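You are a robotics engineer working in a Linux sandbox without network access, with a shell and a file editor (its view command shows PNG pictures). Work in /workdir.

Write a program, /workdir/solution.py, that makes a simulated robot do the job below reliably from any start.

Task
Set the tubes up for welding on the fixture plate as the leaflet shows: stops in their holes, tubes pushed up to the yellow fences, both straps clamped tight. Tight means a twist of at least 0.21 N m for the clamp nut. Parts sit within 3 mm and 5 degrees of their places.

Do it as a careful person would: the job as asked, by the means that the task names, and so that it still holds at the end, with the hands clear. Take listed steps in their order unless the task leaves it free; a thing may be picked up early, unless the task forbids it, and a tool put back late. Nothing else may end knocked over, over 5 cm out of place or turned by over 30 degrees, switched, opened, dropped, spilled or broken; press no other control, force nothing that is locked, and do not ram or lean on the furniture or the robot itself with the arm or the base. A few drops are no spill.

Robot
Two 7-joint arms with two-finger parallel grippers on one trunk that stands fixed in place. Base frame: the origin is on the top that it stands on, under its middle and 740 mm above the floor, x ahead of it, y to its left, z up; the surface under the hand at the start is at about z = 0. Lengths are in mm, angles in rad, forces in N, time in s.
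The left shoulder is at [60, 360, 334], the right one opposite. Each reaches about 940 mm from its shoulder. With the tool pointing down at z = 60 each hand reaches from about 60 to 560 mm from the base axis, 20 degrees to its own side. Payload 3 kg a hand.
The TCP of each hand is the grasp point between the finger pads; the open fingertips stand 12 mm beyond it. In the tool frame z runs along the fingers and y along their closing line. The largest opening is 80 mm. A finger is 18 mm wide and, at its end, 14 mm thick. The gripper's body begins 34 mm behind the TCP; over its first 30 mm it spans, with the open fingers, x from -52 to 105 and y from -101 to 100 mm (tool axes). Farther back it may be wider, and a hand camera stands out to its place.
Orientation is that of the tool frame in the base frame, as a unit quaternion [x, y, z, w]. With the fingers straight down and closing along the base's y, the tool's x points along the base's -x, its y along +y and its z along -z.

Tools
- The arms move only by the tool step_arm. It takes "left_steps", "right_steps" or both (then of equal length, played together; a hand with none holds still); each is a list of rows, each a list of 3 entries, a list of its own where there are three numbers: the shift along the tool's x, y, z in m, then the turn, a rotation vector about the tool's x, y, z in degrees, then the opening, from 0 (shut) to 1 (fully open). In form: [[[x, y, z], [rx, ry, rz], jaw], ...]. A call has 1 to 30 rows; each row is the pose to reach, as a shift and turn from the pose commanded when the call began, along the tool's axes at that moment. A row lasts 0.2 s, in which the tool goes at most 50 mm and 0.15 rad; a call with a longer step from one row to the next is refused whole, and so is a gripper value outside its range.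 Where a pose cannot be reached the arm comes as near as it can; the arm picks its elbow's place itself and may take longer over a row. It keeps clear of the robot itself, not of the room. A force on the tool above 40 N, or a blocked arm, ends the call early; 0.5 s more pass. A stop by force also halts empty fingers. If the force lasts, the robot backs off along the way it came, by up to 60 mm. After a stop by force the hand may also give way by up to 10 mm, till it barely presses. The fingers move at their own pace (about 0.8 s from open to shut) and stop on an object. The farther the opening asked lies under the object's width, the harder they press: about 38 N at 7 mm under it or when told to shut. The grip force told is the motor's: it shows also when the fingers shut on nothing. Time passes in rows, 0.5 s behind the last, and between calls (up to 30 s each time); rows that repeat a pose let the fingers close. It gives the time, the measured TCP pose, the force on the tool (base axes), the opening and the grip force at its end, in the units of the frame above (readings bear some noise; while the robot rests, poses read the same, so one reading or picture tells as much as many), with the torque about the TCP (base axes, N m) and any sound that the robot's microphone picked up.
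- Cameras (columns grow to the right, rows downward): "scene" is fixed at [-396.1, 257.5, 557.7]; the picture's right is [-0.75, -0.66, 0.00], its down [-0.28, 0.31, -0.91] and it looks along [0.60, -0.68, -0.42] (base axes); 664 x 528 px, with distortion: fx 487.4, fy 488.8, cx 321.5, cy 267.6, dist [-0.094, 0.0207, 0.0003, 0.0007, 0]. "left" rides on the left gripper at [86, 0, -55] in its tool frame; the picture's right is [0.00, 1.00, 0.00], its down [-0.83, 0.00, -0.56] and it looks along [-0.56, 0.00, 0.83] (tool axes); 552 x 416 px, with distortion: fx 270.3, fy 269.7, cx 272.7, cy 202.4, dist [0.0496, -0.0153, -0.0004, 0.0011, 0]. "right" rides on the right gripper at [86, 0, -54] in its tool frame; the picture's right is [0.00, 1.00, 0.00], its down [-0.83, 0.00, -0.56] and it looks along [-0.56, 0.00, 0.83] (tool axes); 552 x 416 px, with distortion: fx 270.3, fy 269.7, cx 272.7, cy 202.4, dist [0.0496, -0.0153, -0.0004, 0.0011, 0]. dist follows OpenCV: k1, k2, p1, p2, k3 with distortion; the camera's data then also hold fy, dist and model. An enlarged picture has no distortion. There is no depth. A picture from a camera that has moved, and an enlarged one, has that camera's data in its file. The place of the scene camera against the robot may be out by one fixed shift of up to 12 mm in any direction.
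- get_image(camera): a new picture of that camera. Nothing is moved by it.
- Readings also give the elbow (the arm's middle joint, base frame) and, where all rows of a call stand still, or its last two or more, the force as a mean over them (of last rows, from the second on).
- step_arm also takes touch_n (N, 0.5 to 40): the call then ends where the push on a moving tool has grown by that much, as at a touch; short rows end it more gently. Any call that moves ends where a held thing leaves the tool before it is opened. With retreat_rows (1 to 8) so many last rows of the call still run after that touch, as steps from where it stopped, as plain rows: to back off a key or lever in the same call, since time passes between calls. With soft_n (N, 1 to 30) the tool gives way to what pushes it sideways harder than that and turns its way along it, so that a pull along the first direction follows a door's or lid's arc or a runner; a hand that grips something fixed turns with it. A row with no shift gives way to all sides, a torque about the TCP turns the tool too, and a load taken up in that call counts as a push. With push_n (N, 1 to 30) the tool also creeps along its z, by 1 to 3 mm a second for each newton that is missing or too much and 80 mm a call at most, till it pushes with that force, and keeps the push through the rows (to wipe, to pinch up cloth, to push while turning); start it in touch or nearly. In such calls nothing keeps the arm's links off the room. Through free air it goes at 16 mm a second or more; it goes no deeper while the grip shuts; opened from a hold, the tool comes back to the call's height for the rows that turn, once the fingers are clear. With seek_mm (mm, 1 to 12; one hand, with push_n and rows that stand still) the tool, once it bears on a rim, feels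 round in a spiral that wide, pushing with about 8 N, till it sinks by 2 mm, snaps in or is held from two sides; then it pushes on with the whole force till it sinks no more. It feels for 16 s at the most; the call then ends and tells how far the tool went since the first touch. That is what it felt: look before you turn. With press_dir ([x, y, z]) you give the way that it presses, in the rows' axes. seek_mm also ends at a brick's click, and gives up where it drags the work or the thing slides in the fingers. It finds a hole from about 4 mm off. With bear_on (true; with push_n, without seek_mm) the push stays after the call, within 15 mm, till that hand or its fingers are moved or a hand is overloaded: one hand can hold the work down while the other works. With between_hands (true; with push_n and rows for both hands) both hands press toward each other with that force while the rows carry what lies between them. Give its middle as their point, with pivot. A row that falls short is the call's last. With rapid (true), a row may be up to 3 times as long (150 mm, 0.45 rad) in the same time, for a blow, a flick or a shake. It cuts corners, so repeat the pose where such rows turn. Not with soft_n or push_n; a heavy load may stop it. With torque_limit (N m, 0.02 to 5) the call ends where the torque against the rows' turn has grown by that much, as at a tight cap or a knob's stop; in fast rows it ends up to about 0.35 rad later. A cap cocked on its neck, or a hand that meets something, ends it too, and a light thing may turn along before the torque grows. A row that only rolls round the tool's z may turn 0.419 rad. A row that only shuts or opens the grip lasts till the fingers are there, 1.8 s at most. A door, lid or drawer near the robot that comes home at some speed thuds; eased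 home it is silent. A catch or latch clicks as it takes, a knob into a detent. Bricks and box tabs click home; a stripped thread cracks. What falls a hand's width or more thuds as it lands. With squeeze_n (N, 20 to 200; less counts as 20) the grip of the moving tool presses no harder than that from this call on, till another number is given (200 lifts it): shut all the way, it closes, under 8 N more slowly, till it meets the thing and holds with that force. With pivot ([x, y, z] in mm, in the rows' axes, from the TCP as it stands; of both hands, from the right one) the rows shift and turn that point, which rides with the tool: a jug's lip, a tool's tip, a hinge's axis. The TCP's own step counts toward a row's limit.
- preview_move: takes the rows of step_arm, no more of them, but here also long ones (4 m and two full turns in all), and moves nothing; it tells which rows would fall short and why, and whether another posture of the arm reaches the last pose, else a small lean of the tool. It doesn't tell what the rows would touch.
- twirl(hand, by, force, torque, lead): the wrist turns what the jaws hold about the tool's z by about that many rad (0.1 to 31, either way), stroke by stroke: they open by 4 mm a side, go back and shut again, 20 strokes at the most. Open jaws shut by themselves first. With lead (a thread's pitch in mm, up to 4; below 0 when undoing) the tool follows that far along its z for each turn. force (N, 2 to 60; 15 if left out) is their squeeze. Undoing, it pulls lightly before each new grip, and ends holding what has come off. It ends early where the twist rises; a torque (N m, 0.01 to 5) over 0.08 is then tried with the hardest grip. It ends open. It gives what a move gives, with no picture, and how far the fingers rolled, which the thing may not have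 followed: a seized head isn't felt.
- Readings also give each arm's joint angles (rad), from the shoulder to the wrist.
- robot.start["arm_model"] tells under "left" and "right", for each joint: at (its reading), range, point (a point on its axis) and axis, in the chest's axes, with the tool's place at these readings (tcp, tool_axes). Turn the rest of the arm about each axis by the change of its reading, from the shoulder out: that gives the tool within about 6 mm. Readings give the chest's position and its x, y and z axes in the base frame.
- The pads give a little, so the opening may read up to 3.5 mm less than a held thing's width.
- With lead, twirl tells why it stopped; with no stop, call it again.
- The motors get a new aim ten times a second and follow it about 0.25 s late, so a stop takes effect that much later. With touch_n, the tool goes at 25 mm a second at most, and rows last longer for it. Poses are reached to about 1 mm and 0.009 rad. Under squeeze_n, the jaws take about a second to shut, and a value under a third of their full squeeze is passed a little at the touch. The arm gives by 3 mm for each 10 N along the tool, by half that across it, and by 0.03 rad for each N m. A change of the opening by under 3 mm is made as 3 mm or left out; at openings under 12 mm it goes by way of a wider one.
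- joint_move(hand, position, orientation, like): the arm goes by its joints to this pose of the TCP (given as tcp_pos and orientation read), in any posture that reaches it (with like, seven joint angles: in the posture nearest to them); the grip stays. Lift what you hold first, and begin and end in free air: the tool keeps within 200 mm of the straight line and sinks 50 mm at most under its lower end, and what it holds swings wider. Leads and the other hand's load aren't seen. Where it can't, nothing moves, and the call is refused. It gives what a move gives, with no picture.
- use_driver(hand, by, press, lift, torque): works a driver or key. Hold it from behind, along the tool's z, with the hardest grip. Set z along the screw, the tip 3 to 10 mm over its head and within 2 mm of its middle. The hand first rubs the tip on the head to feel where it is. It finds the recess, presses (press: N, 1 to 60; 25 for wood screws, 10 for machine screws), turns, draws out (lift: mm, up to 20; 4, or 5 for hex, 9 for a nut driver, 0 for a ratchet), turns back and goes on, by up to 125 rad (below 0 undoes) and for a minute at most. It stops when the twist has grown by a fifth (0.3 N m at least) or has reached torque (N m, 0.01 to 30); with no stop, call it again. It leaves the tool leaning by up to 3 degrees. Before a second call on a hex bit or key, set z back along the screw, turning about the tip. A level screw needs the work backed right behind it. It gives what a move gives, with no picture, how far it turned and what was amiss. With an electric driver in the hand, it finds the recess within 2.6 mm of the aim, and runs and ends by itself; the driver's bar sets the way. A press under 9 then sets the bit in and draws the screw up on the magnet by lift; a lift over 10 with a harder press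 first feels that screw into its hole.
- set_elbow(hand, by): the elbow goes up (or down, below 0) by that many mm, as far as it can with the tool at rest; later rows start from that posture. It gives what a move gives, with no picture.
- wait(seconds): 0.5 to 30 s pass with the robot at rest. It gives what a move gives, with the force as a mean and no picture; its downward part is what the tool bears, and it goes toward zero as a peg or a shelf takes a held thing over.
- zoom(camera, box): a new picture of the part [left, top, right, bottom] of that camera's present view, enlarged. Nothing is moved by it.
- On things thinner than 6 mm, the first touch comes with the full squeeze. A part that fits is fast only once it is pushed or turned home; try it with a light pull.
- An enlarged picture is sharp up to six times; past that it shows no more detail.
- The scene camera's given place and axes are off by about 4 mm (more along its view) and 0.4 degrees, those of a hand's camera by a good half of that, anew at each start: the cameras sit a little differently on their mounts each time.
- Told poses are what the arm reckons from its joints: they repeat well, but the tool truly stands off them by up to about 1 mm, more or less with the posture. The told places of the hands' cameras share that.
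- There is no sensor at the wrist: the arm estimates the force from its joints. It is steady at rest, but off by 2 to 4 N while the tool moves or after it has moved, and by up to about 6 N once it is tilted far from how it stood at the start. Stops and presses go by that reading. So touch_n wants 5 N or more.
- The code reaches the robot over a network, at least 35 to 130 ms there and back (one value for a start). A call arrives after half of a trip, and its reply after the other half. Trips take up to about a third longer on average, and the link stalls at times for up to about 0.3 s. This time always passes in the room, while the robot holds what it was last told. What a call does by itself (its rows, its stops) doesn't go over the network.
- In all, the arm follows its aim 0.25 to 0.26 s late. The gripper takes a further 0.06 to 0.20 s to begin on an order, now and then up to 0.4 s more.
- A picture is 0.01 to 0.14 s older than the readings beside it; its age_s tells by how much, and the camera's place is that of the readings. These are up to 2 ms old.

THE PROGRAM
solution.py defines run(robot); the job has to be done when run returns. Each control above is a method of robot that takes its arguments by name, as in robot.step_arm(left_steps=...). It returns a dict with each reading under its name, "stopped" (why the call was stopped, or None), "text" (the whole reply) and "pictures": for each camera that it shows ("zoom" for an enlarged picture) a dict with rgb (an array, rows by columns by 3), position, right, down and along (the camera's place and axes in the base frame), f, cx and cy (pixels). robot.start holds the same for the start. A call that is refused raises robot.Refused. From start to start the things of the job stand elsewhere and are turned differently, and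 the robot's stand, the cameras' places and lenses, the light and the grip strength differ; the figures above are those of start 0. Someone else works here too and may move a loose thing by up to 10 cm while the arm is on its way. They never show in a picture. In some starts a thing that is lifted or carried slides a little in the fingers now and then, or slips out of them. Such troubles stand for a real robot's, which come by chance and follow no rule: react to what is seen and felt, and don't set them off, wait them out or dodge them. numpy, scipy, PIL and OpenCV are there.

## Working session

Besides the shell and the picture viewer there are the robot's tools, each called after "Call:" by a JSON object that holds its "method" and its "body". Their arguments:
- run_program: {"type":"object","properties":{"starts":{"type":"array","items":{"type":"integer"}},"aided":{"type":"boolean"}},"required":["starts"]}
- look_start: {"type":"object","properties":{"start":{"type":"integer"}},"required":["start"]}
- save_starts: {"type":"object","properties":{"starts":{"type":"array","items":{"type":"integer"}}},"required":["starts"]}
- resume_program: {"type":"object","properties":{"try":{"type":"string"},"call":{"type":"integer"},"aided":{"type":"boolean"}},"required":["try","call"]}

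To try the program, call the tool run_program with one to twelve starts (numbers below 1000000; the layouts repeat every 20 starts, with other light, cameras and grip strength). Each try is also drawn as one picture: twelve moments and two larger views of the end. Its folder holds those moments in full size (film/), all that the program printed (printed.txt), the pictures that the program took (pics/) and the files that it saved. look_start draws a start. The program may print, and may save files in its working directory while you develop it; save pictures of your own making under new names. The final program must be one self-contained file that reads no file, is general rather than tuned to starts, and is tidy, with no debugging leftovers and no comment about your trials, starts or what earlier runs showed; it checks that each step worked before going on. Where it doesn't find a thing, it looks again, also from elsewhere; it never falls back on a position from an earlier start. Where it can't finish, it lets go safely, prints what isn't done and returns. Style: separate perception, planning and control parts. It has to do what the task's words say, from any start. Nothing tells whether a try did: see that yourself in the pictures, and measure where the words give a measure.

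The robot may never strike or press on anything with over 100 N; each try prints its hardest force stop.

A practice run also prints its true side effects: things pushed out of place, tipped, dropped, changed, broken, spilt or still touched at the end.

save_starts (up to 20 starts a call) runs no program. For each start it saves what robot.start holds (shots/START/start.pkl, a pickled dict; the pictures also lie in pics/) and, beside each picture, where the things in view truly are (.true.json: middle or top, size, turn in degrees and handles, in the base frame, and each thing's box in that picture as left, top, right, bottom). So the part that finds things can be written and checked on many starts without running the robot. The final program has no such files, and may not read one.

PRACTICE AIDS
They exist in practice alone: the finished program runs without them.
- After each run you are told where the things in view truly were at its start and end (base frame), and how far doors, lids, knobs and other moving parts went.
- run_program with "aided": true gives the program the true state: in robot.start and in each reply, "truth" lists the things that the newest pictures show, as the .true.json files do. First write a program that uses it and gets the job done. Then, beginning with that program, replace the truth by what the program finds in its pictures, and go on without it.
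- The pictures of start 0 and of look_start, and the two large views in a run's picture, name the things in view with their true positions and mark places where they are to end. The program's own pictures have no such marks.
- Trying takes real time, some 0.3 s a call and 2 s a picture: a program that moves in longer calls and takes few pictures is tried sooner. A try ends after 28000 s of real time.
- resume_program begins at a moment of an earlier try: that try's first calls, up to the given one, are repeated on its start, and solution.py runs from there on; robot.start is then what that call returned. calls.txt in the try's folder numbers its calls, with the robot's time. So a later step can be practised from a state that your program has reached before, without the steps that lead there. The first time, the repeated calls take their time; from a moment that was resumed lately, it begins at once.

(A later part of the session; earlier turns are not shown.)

```bash
cd /workdir && cat src/50_handling.py
```

```text
# ======================================================================================
# Planning: grips, and the hand's ways to them
# ======================================================================================

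PAD_MIDDLE = 3.0         # beyond the TCP
LEAST_ROOM = 1.2
EASY_ROOM = 6.0
DRAG_OPENING = 40.0
LAG = 5.0                # by which a dragged or swept part may stay behind
STEEPEST = np.cos(np.radians(67))
RIGHTING = ((-36, -5), (-33, -7), (-40, -5), (56, 5), (53, 7), (61, 5))    # slant, offset of the pads
PLAYS = (16.0, 10.0, 6.0)                        # by which the jaws may be wider than a part
EXITS = ((55, 0), (32, 30), (40, 0), (9, 48))    # first up, then back along the fingers
TUCK = ((-3.4, 19.5, 4), (0.5, 19.5, 4), (0.7, 19, 0), (0, 17, 0))      # along, height, slant


@dataclass
class Grip:
    tool: Pose               # in the part's frame
    cost: float


@dataclass
class Station:
    """A working pose of the tool, and the straight way to it from a hovering pose."""
    way: list
    opening: float
    postures: np.ndarray     # at the hovering pose
    costs: np.ndarray        # of each posture
    label: object = None

    @property
    def cost(self):
        return self.costs.min()

    @property
    def tool(self):
        return self.way[-1]

    def moved(self, motion):
        return [motion @ pose for pose in self.way]


@dataclass
class Transfer:
    part: Part
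    grip: Grip
    pick: Station
    place: Station

    @property
    def cost(self):
        return self.grip.cost + self.pick.cost + self.place.cost


@dataclass
class Stroke:
    """A part is pushed or dragged; the way is hover, start, end and the way back up."""
    part: Part
    station: Station
    target: Pose
    is_drag: bool = False

    @property
    def cost(self):
        return self.station.cost


@dataclass
class Raking:
    """A round part is swept out with the end of a tube, which is picked up for that."""
    rake: Transfer
    stroke: Stroke

    @property
    def part(self):
        return self.stroke.part


def cheapest(plans):
    return min(filter(None, plans), key=lambda plan: plan.cost, default=None)


def pad_pose(point, yaw, pitch):
    """The tool pose that has the middle of the pads at the point."""
    return Pose(point, tool_axes(yaw, pitch)) @ Pose((0, 0, -PAD_MIDDLE))


def lowest_tip(pitch):
    """How far the fingertips reach below the middle of the pads."""
    return 9 * (np.cos(pitch) + abs(np.sin(pitch)))


NUT_GRIP = Pose((0, 0, 11.5), tool_axes(0))      # so high that the fingertips clear the strap
RAKE_SLANT = np.radians(30)
RAKE_GRIP = Grip(pad_pose((18, 0, lowest_tip(RAKE_SLANT) - 4.5), 0, RAKE_SLANT), 0.0)
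RAKE_TIP = LONG_TUBE.half * (-1, 0, -1)


@lru_cache(None)
def grips_of(kind, roughly=False):
    """The ways to hold a part, the best first; more will do if it is only to be set aside."""
    grips, top = [], kind.half[2]
    if kind is STOP:
        for degrees, (rise, cost) in itertools.product((0, 15, -15, 28, -25, -32, 40, 48),
                                                       ((3, 0), (7, 0.8), (10, 2))):
            grips.append(Grip(pad_pose((0, 0, rise), 0, np.radians(degrees)), cost + abs(degrees) / 25))
        for (degrees, aside), rise in itertools.product(RIGHTING, (7, 10)):
            grips.append(Grip(pad_pose((aside, 0, rise), 0, np.radians(degrees)), rise / 3))
        for degrees, (rise, along) in itertools.product(
                (90, -90, 70, -70, 110, -110, 135), ((3, 0), (3, -4), (7, 0)) if roughly else [(3, 0)]):
            grips.append(Grip(pad_pose((np.sign(degrees) * rise, 0, along), 0, np.radians(degrees)),
                              1 + abs(abs(degrees) - 90) / 25 + (rise - along) / 3))
        end_on = Pose((0, 0, -PIN_LENGTH / 2), turn_about(0, np.pi / 2))
        for yaw, aside, degrees in itertools.product((0, np.pi), (0, 4, -4), (0, 30)) if roughly else ():
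            grips.append(Grip(end_on @ pad_pose((aside, 0, 3), yaw, np.radians(degrees)),
                              4 + abs(aside) / 4 + degrees / 25))
    elif kind is NUT:
        for gap, pitch in itertools.product((2, 4), np.radians((0, 18, -18, 35, 50) if roughly else [0])):
            grips.append(Grip(pad_pose((0, 0, lowest_tip(pitch) + gap - top), 0, pitch),
                              gap / 2 - 1 + 3 * abs(pitch)))
    else:
        depths = ((10, 0),) if kind is STRAP else ((17, 0), (12, 0.8), (8, 2))
        offsets = (0, 12, 24, 36) if kind is not LONG_TUBE else (0, 12, 24, 40)
        for (depth, cost), offset, degrees in itertools.product(
                depths, sorted({*offsets, *(-s for s in offsets)}), (0, 15, -15, 30)):
            pitch = np.radians(degrees)
            point = (offset, 0, top - depth + lowest_tip(pitch))
            end_unseen = kind is SHORT_TUBE and offset + kind.half[0] > CAMERA_PLACE[0] - 6
            grips.append(Grip(pad_pose(point, 0, pitch),
                              cost + (offset / 20) ** 2 + abs(degrees) / 12 + end_unseen))
    part = Part(kind, Pose()).solids
    palm = as_balls(PALM_POINTS)
    return sorted((g for g in grips if clearance(carried(palm, g.tool.p[None], g.tool.R[None]),
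                                                 part)[0] > 5), key=lambda g: g.cost)


def is_steep(tool):
    return -tool.R[2, 2] > STEEPEST and abs(tool.R[2, 1]) < 0.2


def between(poses, spacing):
    """Poses along the straight lines through the given ones."""
    out = [poses[0]]
    for a, b in zip(poses, poses[1:]):
        twist = a.twist_to(b)
        count = int(np.linalg.norm(twist[:3]) / spacing) + 1
        out += [a.nudged(twist * (k + 1) / count) for k in range(count)]
    return out


def load_clearance(tools, load, solids):
    return clearance(carried(load, np.array([t.p for t in tools]),
                             np.array([t.R for t in tools])), solids)


def ways_to(tool, opening, solids, load, rise=0.0):
    """Free ways from a hovering pose to the tool pose; what is held comes down the last bit."""
    for up, back in EXITS:
        above = tool.shifted(max(up, rise) * UP)
        way = [above @ Pose((0, 0, -back)), above, tool] if back else [above, tool]
        path = between(way, 7)
        room = hand_clearance(path, opening, solids)
        if room[0] < 10 or room.min() < LEAST_ROOM:
            continue
        if hand_clearance(path, opening, ROBOT_SOLIDS).min() < 0:
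            continue
        if len(load):
            room = load_clearance(between(way[:-1], 7), load, solids + ROBOT_SOLIDS[1:])
            if room[0] < 4 or room.min() < 2:
                continue
        yield way


def pushed(bar, line, spot):
    """Where a bar ends that is pushed up to a line, squarely or at one spot near an end."""
    near, far = sorted(line.inverse()(bar.ends), key=lambda end: abs(end[0] - (spot or 0)))
    along = (near[0] + far[0]) / 2
    pivot = far + 0.2 * (near - far)
    slope = 0.0 if spot is None else pivot[1] / (pivot[0] - spot)
    return line @ Pose((along, slope * (along - (spot or 0)), 0), rot_z(slope))


def tucking(tool, held, plate):
    """Tool poses on the way down to the given one, with a short tube in the fingers.

    Its far end goes in first and is put against the far tube; then the near end follows.
    """
    edge = Pose(tool(held.pose.p), plate.R) @ Pose(SHORT_TUBE.half * (1, 0, -1))
    on_plate = edge.shifted((plate.p[2] - edge.p[2]) * UP)
    return [on_plate @ Pose((along, 0, height), rot_y(np.radians(degrees))) @ edge.inverse() @ tool
            for along, height, degrees in TUCK]


def posture_costs(joints, room):
    return 0.6 * awkwardness(joints) + 2.0 * (1 - np.minimum(room, 30) / 30) ** 2


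class Planner:
    """Finds grips and ways for the jobs of the hand among the things of a scene."""

    def __init__(self, scene, failed=()):
        self.scene = scene
        self.failed = list(failed)   # tool poses that did not work out

    def doubt(self, tool):
        return sum(4.0 for other in self.failed if np.linalg.norm(other.p - tool.p) < 12
                   and np.trace(other.R.T @ tool.R) > 2.9)

    def station(self, options, width, solids, load=NO_LOAD, rise=0.0, worst=np.inf):
        """The best of the options (tool pose, cost, label) for jaws round a part that wide."""
        options = [o for o in options if is_steep(o[0])]
        if options:
            outside = hand_clearance([o[0] for o in options], width + PLAYS[-1], ROBOT_SOLIDS)
            options = [o for o, room in zip(options, outside) if room >= 0]
        ranked = []
        for narrowness, play in enumerate(PLAYS):
            if not options:
                break
            tools = [o[0] for o in options]
            room = hand_clearance(tools, width + play, solids)
            beside = hand_clearance([t.shifted(4.5 * UP) for t in tools], width + play, solids)
            for (tool, cost, label), a, b in zip(options, room, beside):
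                if a >= LEAST_ROOM:
                    cost += 0.4 * narrowness + 0.6 * max(EASY_ROOM - b, 0) + self.doubt(tool)
                    ranked.append((cost, tool, width + play, label))
            options = [o for o, b in zip(options, beside) if b < EASY_ROOM]
        best, tried = None, set()
        for cost, tool, opening, label in sorted(ranked, key=lambda r: r[0]):
            if cost >= (min(best.cost - 0.3, worst) if best else worst):
                break
            if id(tool) in tried or not len(postures_along([tool], solids)[0]):
                tried.add(id(tool))
                continue
            for detour, way in enumerate(ways_to(tool, opening, solids, load, rise)):
                tried.add(id(tool))
                joints, room = postures_along(between(way, 30), solids + ROBOT_SOLIDS)
                if len(joints):
                    costs = cost + 0.2 * detour + posture_costs(joints, room)
                    if best is None or costs.min() < best.cost:
                        best = Station(way, opening, joints, costs, label)
                    break
        return best if best and best.cost < worst else None

    def picking(self, part, grip, worst=np.inf, askew=False):
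        """Jaws that come askew to a lying stop turn it as they shut."""
        load = Part(part.kind, grip.inverse()).balls
        options = [(Pose(part.pose.p, rot_z(angle) @ part.pose.R) @ turn @ grip, 5 * abs(angle), None)
                   for angle in ((0.2, -0.2, 0.4, -0.4) if askew else [0]) for turn in part.kind.turns]
        return self.station(options, span(part.kind, grip) + 8 * askew, self.scene.solids(part),
                            load, 0.0, worst)

    def placing(self, part, grip, targets, worst=np.inf):
        """Targets are pairs of a pose for the part and its cost; the label is the pose taken."""
        load = Part(part.kind, grip.inverse()).balls
        options = [(target @ turn @ grip, cost, target @ turn)
                   for target, cost in targets for turn in part.kind.turns]
        return self.station(options, span(part.kind, grip), self.scene.solids(part), load, 30.0, worst)

    def transfer(self, parts, targets, roughly=False, askew=False):
        """The best way to bring one of the parts to one of the targets in a single grip."""
        best = None
        for grip in grips_of(parts[0].kind, roughly):
            worst = best.cost - 0.3 - grip.cost if best else np.inf
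            if worst <= 0:
                break
            picks = [(part, self.picking(part, grip.tool, worst, askew)) for part in parts]
            picks = [(part, pick) for part, pick in picks if pick]
            if picks:
                part, pick = min(picks, key=lambda pair: pair[1].cost)
                place = self.placing(part, grip.tool, targets, worst - pick.cost)
                if place:
                    best = Transfer(part, grip, pick, place)
        return best

    def turning(self, nut):
        """The station at a nut's seat from which the hand can roll the farthest."""
        solids, found = self.scene.solids(nut), []
        for turn in NUT.turns[::2]:
            tool = self.scene.plate @ nut.seat @ turn @ NUT_GRIP
            station = self.station([(tool, 0.0, None)], NUT.width, solids, rise=30)
            if station:
                few, way = np.argsort(station.costs)[:4], between(station.way, 30)
                joints = station.postures[few]
                for last, tool in zip(way, way[1:]):
                    joints = follow(joints, last, tool)
                spans = [np.ptp(roll_range(q, station.opening, self.scene.furniture)) for q in joints]
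                found.append(replace(station, postures=station.postures[few],
                                     costs=station.costs[few] + 6 / np.clip(spans, 0.1, 3.3)))
        return min(found, key=lambda station: station.cost, default=None)

    def viewing(self, point, distance, yaws, pitches, solids):
        """The best station from which the camera looks at a point; early options are preferred."""
        best = None
        for (i, yaw), (j, pitch) in itertools.product(enumerate(yaws), enumerate(pitches)):
            cost = 0.7 * i + 0.5 * j
            if best and cost >= best.cost:
                continue
            axes = tool_axes(np.radians(yaw), np.radians(pitch))
            look = axes @ CAMERA_ALONG
            tool = Pose(point - distance * look - axes @ CAMERA_PLACE, axes)
            if hand_clearance([tool], FULL_OPENING, solids + ROBOT_SOLIDS)[0] < 25:
                continue
            joints, room = postures_along([tool], solids + ROBOT_SOLIDS)
            costs = cost + posture_costs(joints, room)
            if len(joints) and (best is None or costs.min() < best.cost):
                best = Station([tool], FULL_OPENING, joints, costs)
        return best

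    def stroking(self, part, target, options, opening, load=NO_LOAD):
        """The best of the options (tool pose at the start, cost) to move a part in a line."""
        motion = target.p - part.pose.p
        others = self.scene.solids(part)
        best = None
        for start, cost in sorted(options, key=lambda option: option[1]):
            if best and cost > best.cost - 0.3:
                break
            end = start.shifted(motion)
            if (hand_clearance([start, end], opening, others).min() < 2
                    or hand_clearance([start, end], opening, ROBOT_SOLIDS).min() < 0
                    or hand_clearance([start.shifted(2 * UP)], opening, part.solids)[0] < 1.5):
                continue
            for up, back in EXITS[:2]:
                lifted = [pose.shifted(up * UP) @ Pose((0, 0, -back)) for pose in (start, end)]
                way = [lifted[0], start.shifted(up * UP), start, end, end.shifted(up * UP), lifted[1]]
                path = between(way, 7)
                room = hand_clearance(path, opening, others).min()
                if len(load):
                    room = min(room, load_clearance(path, load, others + ROBOT_BASES).min())
                if room < 2 or hand_clearance(path, opening, ROBOT_SOLIDS).min() < 0:
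                    continue
                joints, free = postures_along(between(way, 30), others + ROBOT_SOLIDS)
                costs = (cost + 0.6 * max(EASY_ROOM - room, 0) + self.doubt(start)
                         + posture_costs(joints, free))
                if len(joints) and (best is None or costs.min() < best.cost):
                    best = Station(way, opening, joints, costs)
                break
        return best and Stroke(part, best, target)

    def shoving(self, part, axis, travel, spots=None, opening=0.0):
        """The fingers push a bar along its axis 0 or 1, at the earliest of the spots on its face."""
        half, sign = part.kind.half, np.sign(travel)
        if spots is None:
            spots = half[0] * np.array([0, .18, -.18, .36, -.36, .55, -.55]) if axis else (0, 3, -3)
        way, across = sign * part.pose.R[:, axis], part.pose.R[:, 1 - axis]
        heading, options = np.arctan2(way[1], way[0]), []
        tips = finger_points(opening)
        for quarter, degrees, height in itertools.product(
                range(0, 4, 2 if opening else 1), (0, 15, -15, 30, -30, 45, 55), (7, 14)):
            axes = tool_axes(heading + quarter * np.pi / 2, np.radians(degrees))
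            points = tips @ axes.T
            lowest = points[:, 2].min()
            front = (points[points[:, 2] < lowest + 2 * half[2] - height] @ way).max()
            for (rank, spot), gap in itertools.product(enumerate(spots), (9, 4)):
                p = (part.pose.p + spot * across - (half[axis] + front + gap) * way
                     + (height - half[2] - lowest) * UP)
                cost = 0.3 * rank + abs(degrees) / 20 + (height > 7) * 0.4 + (gap < 9) * 1.0
                options.append((Pose(p, axes), cost, gap))
        best = cheapest(self.stroking(part, part.pose.shifted((abs(travel) + gap) * way),
                                      [o[:2] for o in options if o[2] == gap], opening) for gap in (9, 4))
        return best and replace(best, target=part.pose.shifted(abs(travel) * way))

    def backing(self, tube):
        """A push that brings the near tube toward its stops, but not against either of them.

        Spread fingers push in its middle; where one end is well ahead, shut ones push the other.
        """
        gaps, plate = self.scene.gaps_at_stops(tube), self.scene.plate
        slope = (gaps[0] - gaps[1]) / (STOP_SEATS[0].p[1] - STOP_SEATS[1].p[1])
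        pushes = [(0, 66), (20, 66), (-20, 66), (0, 36)] if gaps.min() > 0.2 * np.ptp(gaps) + 0.2 else []
        pushes += [(np.copysign(spot, slope), 0) for spot in (118, 125)]
        planner = Planner(self.scene.without([tube]), self.failed)
        for spot, opening in pushes:
            gap = gaps.mean() + slope * spot + abs(slope) * (opening / 2 + FINGER_THICKNESS)
            travel = gap - (0.0 if opening else 0.1 * max(gaps.min(), 0))
            square = Part(LONG_TUBE, plate @ BACKED_UP.shifted((gap, 0, 0)))
            stroke = travel > 0.2 and planner.shoving(square, 1, travel, [spot], opening)
            if stroke:
                return Stroke(tube, stroke.station, pushed(tube, stroke.target, None if opening else spot))
        return None

    def is_easy_to_pick(self, part):
        solids = self.scene.solids(part)
        grips = [(grip, [t for t in (part.pose @ turn @ grip.tool for turn in part.kind.turns)
                         if is_steep(t) and t.R[2, 2] < -0.8]) for grip in grips_of(part.kind)]
        for grip, tools in [pair for pair in grips if pair[1]][:8]:
            beside = hand_clearance([t.shifted(4.5 * UP) for t in tools], part.kind.width + PLAYS[1], solids)
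            if beside.max() >= EASY_ROOM and self.picking(part, grip.tool, 4.0):
                return True
        return False

    def escapes(self, part, lengths, ways):
        """Straight, free moves that end where the part is easy to pick, as ways and lengths."""
        others = self.scene.solids(part)[1:] + ROBOT_BASES
        least = np.minimum(clearances(part.balls[None], others)[0] - 0.5, 8.0)
        planner = Planner(self.scene.without([part]))
        for length, way in itertools.product(lengths, ways):
            swept = part.balls + np.linspace(0, length, 8)[1:, None, None] * np.r_[way, 0]
            ends = [Part(part.kind, part.pose.shifted(way * far)) for far in (length - LAG, length)]
            if ((clearances(swept, others) >= least).all() and ends[1].pose.p[0] > 30
                    and self.scene.is_on_plate(part) == self.scene.is_on_plate(ends[1])
                    and all(map(planner.is_easy_to_pick, ends))):
                yield way, length

    def drawing(self, part, shift):
        """The fingertips press on a bar's top and draw it along."""
        options = [(part.pose @ turn @ pad_pose((x, y, part.kind.half[2] + lowest_tip(pitch)),
                                                np.pi / 2, pitch), abs(pitch) * 3 + x / 15 + abs(y) / 2)
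                   for turn in part.kind.turns for x, y in ((0, 0), (15, 0), (0, 5), (0, -5))
                   for pitch in np.radians((0, 15, -15, 30, -30, -38, 42))]
        stroke = self.stroking(part, part.pose.shifted(shift), options, DRAG_OPENING)
        return stroke and replace(stroke, is_drag=True)

    def dragging(self, part):
        """Draws a bar to where it can be gripped."""
        angles = np.radians((90, -90, 60, -60, 120, -120, 30, -30, 150, -150, 0, 180))
        return first(self.drawing(part, way * length)
                     for way, length in self.escapes(part, (15, 25, 37, 50, 65, 80, 100, 120, 150),
                                                     rot_z(part.pose.yaw + angles)[..., 0]))

    def sweeping(self, part):
        """A stroke with the low end of a held tube, for a round part that the hand cannot get at."""
        grip = RAKE_GRIP.tool
        load, tip = Part(LONG_TUBE, grip.inverse()).balls, grip.inverse()(RAKE_TIP)
        ways = [way for way in circle(24) if way[0] > -0.1 or part.pose.p[0] > 300]
        for way, length in self.escapes(part, (45, 70, 95, 120, 150), ways):
            options = []
            for side, overlap, skew, degrees, gap in itertools.product(
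                    (1, -1), range(-8, 21, 4), (0, 12, -12), (0, 5, -5, -10), (8, 4)):
                face = rot_z(np.radians(skew)) @ way
                axes = tool_axes(np.arctan2(face[1], face[0]) - side * np.pi / 2, np.radians(degrees))
                behind = ((part.pose.p - part.balls[:, :3]) @ face).max() + part.kind.half[0]
                point = (part.pose.p - (behind + gap + LONG_TUBE.half[1]) * face
                         + overlap * side * np.cross(UP, face))
                tool = Pose((*point[:2], part.bottom + 4) - axes @ tip, axes)
                if load_clearance([tool], load, self.scene.solids() + ROBOT_BASES)[0] > 2:
                    options.append((tool, abs(overlap - 8) / 3 + abs(skew) / 12 + abs(degrees) / 10 + (gap < 8)))
            stroke = self.stroking(part, part.pose.shifted(way * (length + 8)), options, LONG_TUBE.width, load)
            if stroke:
                return stroke
        return None

    def raking(self, part):
        """The sweep with a long tube, which is then put back where it lay."""
        for tube in self.scene.loose(LONG_TUBE):
            pick = self.picking(tube, RAKE_GRIP.tool)
            if pick:
                put_back = replace(pick, label=pick.tool @ RAKE_GRIP.tool.inverse())
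                stroke = self.sweeping(part)
                return stroke and Raking(Transfer(tube, RAKE_GRIP, pick, put_back), stroke)
        return None

    def toppling(self, strap):
        """A rising push that lays a strap flat which stands on its edge."""
        length, width, thickness = STRAP.size
        axes = rot_z(strap.pose.yaw)
        standing = Part(replace(STRAP, size=(length, thickness, width)), Pose(strap.pose.p, axes))
        planner, options = Planner(self.scene.without([strap]), self.failed), []
        for side in (1, -1):
            fallen = strap.turned(axes).pose.shifted(side * (width + thickness) / 2 * axes[:, 1])
            room = clearance(Part(STRAP, fallen).balls[None], planner.scene.solids()[1:])[0]
            stroke = planner.shoving(standing, 1, side * 15)
            if stroke:
                stroke.station.way[3] = stroke.station.way[3].shifted(18 * UP)
                options.append((stroke.station.cost - min(room, 20) / 5, Stroke(strap, stroke.station, fallen)))
        return min(options, key=lambda option: option[0])[1] if options else None

    def free_places(self, part, count=6):
        """Poses on the bare bench at which a part can be set down, with their costs."""
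        kind, solids = part.kind, self.scene.solids(part)[1:] + ROBOT_SOLIDS
        turns = [rot_z(0), ACROSS] if not kind.is_round else [np.eye(3)]
        lift = (self.scene.floor + resting_height(kind)) * UP
        poses = [Pose(p + lift, turn) for p in self.scene.bare for turn in turns]
        balls = np.array([Part(kind, pose).balls for pose in poses])
        room = np.minimum(clearance(balls, solids), balls[..., 0].min(1))
        headroom = clearance(np.array([[(*pose.p[:2], 160, 90)] for pose in poses]), solids)
        middle = self.scene.plate((-50, -110, 0))
        costs = (np.array([np.linalg.norm(pose.p - middle) for pose in poses]) / 200
                 + (FAR - room) / 15 + (FAR - headroom) / 40)
        chosen = []
        for k in np.argsort(costs):
            if len(chosen) < count and room[k] > 25 and headroom[k] > 20 and all(
                    np.linalg.norm(poses[k].p - poses[j].p) > 45 for j in chosen):
                chosen.append(k)
        return [(poses[k], costs[k] - costs[chosen[0]]) for k in chosen]

    def lying_places(self, part):
        """Free places for a stop on its side, turned so that it can be stood up from there."""
        planner = Planner(self.scene.without([part]))
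        lowered = (STOP.half[0] - resting_height(STOP)) * UP
        grips = [pad_pose((aside, 0, 7), 0, np.radians(degrees)) for degrees, aside in RIGHTING[::3]]
        places = [(Pose(pose.p + lowered, lying_axes(heading)), cost)
                  for pose, cost in self.free_places(part, 4) for heading in np.arange(8) * np.pi / 4]
        return [(pose, cost) for pose, cost in places
                if any(planner.picking(Part(STOP, pose), grip, 5.0) for grip in grips)]

    def resting_places(self, part):
        """Lists of free places for a part; a stop is rather stood up than laid down."""
        yield self.free_places(part)
        if part.kind is STOP:
            yield self.lying_places(part)

    def freeing(self, part, depth=2):
        """The next errand that helps a part out into the open."""
        if part.kind is STRAP and not part.is_upright:
            return self.toppling(part)
        is_lying = part.kind is STOP and abs(part.pose.R[2, 2]) < 0.5
        transfer = first(self.transfer([part], places, True, askew) for askew in sorted({False, is_lying})
                         for places in self.resting_places(part))
        if transfer or not depth:
            return transfer
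        near = sorted((other for other in self.scene.movable() if other is not part),
                      key=lambda other: other.solids[0].distance(part.balls[:, :3]).min()
                      + 20 * (other.seat is not None))
        removals = [removed for count in range(4) for removed in itertools.combinations(near[:3], count)]
        removals.append(near[:5])
        for with_rake, removed in itertools.product(sorted({False, part.kind.is_round}), removals):
            trial = Planner(self.scene.without(removed), self.failed)
            if with_rake:
                errand = trial.raking(part)
            else:
                errand = (removed and trial.is_easy_to_pick(part)
                          or not part.kind.is_round and trial.dragging(part))
            if errand and removed:
                errand = first(self.freeing(other, depth - 1) for other in removed)
            if errand:
                return errand
        return None
```

```bash
cd /workdir && ls runs | tail -8; for s in 0 99 118 97; do echo "== $s"; grep -n -A40 "== tighten" runs/038_start$s/log.txt | cut -c1-220 | head -40; done
```

```text
036_start99
037_start0
037_start93
037_start99
038_start0
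038_start118
038_start97
038_start99
== 0
44: 212 == tighten
45- 218   shift [0.55 0.74]
46- 224   play False [ 314.73 -364.     88.6 ] want [ 315.07 -363.77   78.55] F [-1.5  0.8 -1.2] in row 7 : changed by as much as was asked
47- 225   play False [ 314.83 -363.8    88.6 ] want [ 315.07 -363.77   78.55] F [-0.6  0.4 -1.5] in row 3 : changed by as much as was asked
48- 225   descend gap 10.7 off [-0.28  0.18] cmd [-0.28  0.18 10.67] deg 0.16 F [-0.6  0.4 -1.5] in row 3 : changed by as much as was asked
49- 226   felt 7.7 squeeze 37.9 [-1.28  0.21  1.41  2.66  2.68 -0.49  0.01]
50- 232   descend gap 0.1 off [-0.16  0.38] cmd [-0.65  0.02  0.08] deg 0.38 F [-0.9  0.5 -1.3] 
51- 241   roll 2.70 of 2.69 0.12 [-0.24 -1.64 -1.01] 0.42 
52- 270   roll -3.20 of -3.20 0.3 [ 1.49 -1.99 -0.24] None 
53- 284   roll -3.20 of -3.20 0.3 [ 2.07 -3.29  0.27] None 
54- 297   roll -3.20 of -3.20 0.3 [ 2.   -5.48  0.93] None 
55- 309   roll -3.20 of -3.20 0.3 [ 3.08 -5.48  0.75] None 
56- 319   roll 3.20 of 3.30 0.12 [-0.61 -1.46 -0.3 ] 0.42 right hand out of reach, approached as far as the arm can: r
57- 324   roll -3.20 of -3.20 0.3 [ 3.87 -4.59  0.28] None 
58- 332   roll 3.20 of 3.30 0.12 [-0.62 -1.48 -1.26] 0.42 right hand out of reach, approached as far as the arm can: r
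59- 336   roll -3.20 of -3.20 0.3 [ 4.98 -4.68  0.82] None 
60- 344   roll 3.20 of 3.30 0.12 [-0.42 -1.67 -0.02] 0.42 right hand out of reach, approached as far as the arm can: r
61- 349   roll -3.20 of -3.20 0.3 [ 5.79 -4.08  0.56] None 
62- 357   roll 3.20 of 3.30 0.12 [-0.42 -1.57 -0.29] 0.42 right hand out of reach, approached as far as the arm can: r
63- 362   roll -3.20 of -3.20 0.3 [ 6.06 -3.78 -0.42] None 
64- 370   roll 3.18 of 3.30 0.12 [-0.63 -2.38 -1.75] 0.42 right hand out of reach, approached as far as the arm can: r
== 99
44: 227 == tighten
45- 233   shift [0.28 0.01]
46- 239   play False [ 315.97 -363.54   88.44] want [ 315.01 -363.19   77.73] F [ 1.7 -2.6  3.2] in row 6 : changed by as much as was asked
47- 240   play False [ 315.77 -363.45   88.53] want [ 315.01 -363.19   77.73] F [ 1.8 -0.8  3.3] in row 3 : changed by as much as was asked
48- 240   descend gap 10.5 off [ 0.34 -0.05] cmd [ 0.34 -0.05 10.55] deg 0.40 F [ 1.8 -0.8  3.3] in row 3 : changed by as much as was asked
49- 241   felt 7.5 squeeze 36.3 [-1.3   0.2   1.42  2.66  2.7  -0.48 -0.02]
50- 247   descend gap 0.1 off [0.7  0.06] cmd [ 0.41  0.63 -0.03] deg 0.20 F [0.8 1.  0.8] 
51- 387   roll -3.21 of -3.20 0.3 [ 0.41 -1.87 -0.24] None 
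52- 391   roll 0.90 of 3.30 0.12 [-1.48 -0.75  0.48] 0.42 in row 9 : the torque grew by the amount asked
53- 396   roll 0.13 of 2.90 0.12 [-0.51 -0.17 -0.38] 0.42 in row 3 : the torque grew by the amount asked
54- 411   X job 36.0 [1.4]134 [0.7]80*0.9 [0.5]77*0.1 B73 B72
55- 417   X undone 170
56- 451   roll -2.10 of -2.10 0.3 [-0.18 -1.54  0.2 ] None 
57- 455   play False [ 314.81 -365.3    74.38] want [ 315.43 -363.4    74.48] F [-1.7  2.2 -1. ] right hand out of reach, approached as far as the arm can: row 6 (row 6: joint 5, 7 at its end (1 is at the shoulder); shor
58- 455   roll 2.10 of 3.30 0.4 [-0.62 -1.9  -0.1 ] None right hand out of reach, approached as far as the arm can: r
== 118
88: 332 == tighten
89- 342   shift [ 0.53 -0.4 ]
90- 348   play False [ 265.02 -265.07   89.  ] want [ 265.05 -264.98   78.28] F [0.2 0.4 1.8] in row 6 : changed by as much as was asked
91- 349   play False [ 265.02 -264.97   89.  ] want [ 265.05 -264.98   78.28] F [0.  0.1 1.7] in row 3 : changed by as much as was asked
92- 349   descend gap 10.9 off [0.12 0.1 ] cmd [ 0.12  0.1  10.86] deg 0.43 F [0.  0.1 1.7] in row 3 : changed by as much as was asked
93- 350   felt 7.9 squeeze 37.0 [-1.15  0.26  1.77  2.77  2.58 -0.48  0.61]
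94- 356   descend gap -0.3 off [-0.1   0.49] cmd [-0.12  0.39 -0.11] deg 0.37 F [-0.1 -0.9  0.9] 
95- 405   roll -3.21 of -3.20 0.3 [ 1.6  -2.29  0.01] None 
96- 413   roll 3.20 of 3.30 0.12 [-0.49  2.01 -0.97] 0.42 right hand out of reach, approached as far as the arm can: r
== 97
46: 211 == tighten
47- 219   shift [0.15 0.28]
48- 225   play False [ 314.88 -364.03   88.66] want [ 315.34 -364.36   77.97] F [-0.1  0.1  2.5] in row 7 : changed by as much as was asked
49- 226   play False [ 314.78 -363.83   88.66] want [ 315.34 -364.36   77.97] F [0.  0.6 2.8] in row 3 : changed by as much as was asked
50- 226   descend gap 10.6 off [-0.28  0.32] cmd [-0.28  0.32 10.65] deg 0.33 F [0.  0.6 2.8] in row 3 : changed by as much as was asked
51- 227   felt 7.6 squeeze 21.3 [ 1.26  0.2  -1.41  2.66 -2.71 -0.48 -1.05]
52- 233   descend gap 0.1 off [-0.19  0.24] cmd [-0.71  0.46  0.6 ] deg 0.15 F [ 0.2 -0.8  1.2] 
53- 308   roll 2.82 of 2.81 0.12 [-0.8  -1.62 -0.81] 0.42 
54- 331   roll 2.81 of 2.80 0.12 [-1.3  -1.72 -0.59] 0.42 
55- 404   roll 1.61 of 3.11 0.12 [-0.29 -0.23 -0.66] 0.42 in row 14 : the torque grew by the amount asked
56- 499   X job 20.9 [0.9]14 [0.3]13 [-0.3]13*1.6 [-0.6]12 B10 B9 B8 B8 B7 B7 B6 B6 B6 B5
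57- 565   X more 0.25 0.05 B5 B5 B5 [0.0]4 [0.0]4
58- 590   X eccentric B4 B4 B3
59- 608   roll 0.06 of 2.90 0.12 [-0.18 -0.87  0.25] 0.25 in row 2 : the torque grew by the amount asked
60- 621   play False [ 315.08 -363.91   81.86] want [ 314.94 -364.36   77.87] F [ 0.8 -0.5  1.3] in row 9 : changed by as much as was asked
61- 622   play False [ 315.18 -363.91   81.86] want [ 314.94 -364.36   77.87] F [0.5 0.  1.5] in row 3 : changed by as much as was asked
62- 622   descend gap 3.8 off [0.11 0.24] cmd [0.11 0.24 3.84] deg 0.26 F [0.5 0.  1.5] in row 3 : changed by as much as was asked
63- 623   felt 0.8 squeeze 20.9 [ 1.23  0.2  -1.39  2.66 -2.7  -0.49 -1.07]
64- 623   tight [ 315.12 -364.4   129.09] [ 1.23  0.2  -1.39  2.66 -2.7  -0.49 -1.07]
65- 623   X proof P3 P3*0.1
66- 623 == put_in nut [ -50. -150.   43.] ck6
67- 623 pick the nut at (459, -533) cost 0.0 0.2 1.1 (459,-533,14.0 y0 p0) -> (315,-514,78.7 y-29 p0) open 46.0 46.0
68- 631   settle v24 nut m 0.97 s 0.91 d [-0.37 -0.42  0.  ] at [ 458.14 -533.72    6.02] e 0.60
69- 636   descend gap -0.5 off [-0.12  0.23] cmd [ 0.22  0.28 -0.26] deg 0.43 F [-0.2 -0.5  2.7] 
70- 639   picked w 29.2 F [ 0.3  0.5 -0.1]
71- 643   held v25 m 0.94 s 0.50 d [-0.    0.26  0.27] deg [ 0.01  0.03 -0.  ] e 0.60
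72- 643   shift [-0.19 -0.17]
73- 647   play False [ 314.66 -514.89   78.74] want [ 314.34 -514.74   78.44] F [-0.5 -1.9  0.8] in row 5 : changed by as much as was asked
74- 648   play True [ 314.66 -514.89   78.74] want [ 314.34 -514.74   78.44] F [-0.2 -1.9  0.8] 
75- 648   descend gap 0.3 off [ 0.06 -0.12] cmd [-0.26  0.03 -0.  ] deg 0.11 F [-0.2 -1.9  0.8] 
76: 658 == tighten
77- 668   shift [-0.32 -0.37]
78- 674   play False [ 313.98 -514.89   88.75] want [ 314.24 -514.91   77.88] F [ 0.3 -0.6  1.4] in row 6 : changed by as much as was asked
79- 675   play False [ 314.18 -514.79   88.76] want [ 314.24 -514.91   77.88] F [ 0.  -0.4  2.3] in row 3 : changed by as much as was asked
80- 675   descend gap 10.7 off [-0.53  0.01] cmd [-0.53  0.01 10.74] deg 0.51 F [ 0.  -0.4  2.3] in row 3 : changed by as much as was asked
81- 676   felt 7.7 squeeze 20.8 [ 1.58  0.73 -1.8   2.95  1.15  0.78 -2.88]
82- 682   descend gap -0.1 off [-0.32  0.32] cmd [-0.28  0.48  0.3 ] deg 0.17 F [0.2 0.7 0.4] 
83- 808   roll 1.96 of 3.30 0.12 [ 0.26 -0.11 -0.89] 0.42 in row 18 : the torque grew by the amount asked
84- 814   roll 0.25 of 3.30 0.12 [-0.21  0.    0.21] 0.42 in row 3 : the torque grew by the amount asked
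85- 889   X job 21.3 [1.2]53*2.0 [0.8]52*0.2 B41 B40 B39 B37 B36 B35 B33 B33 B32
```

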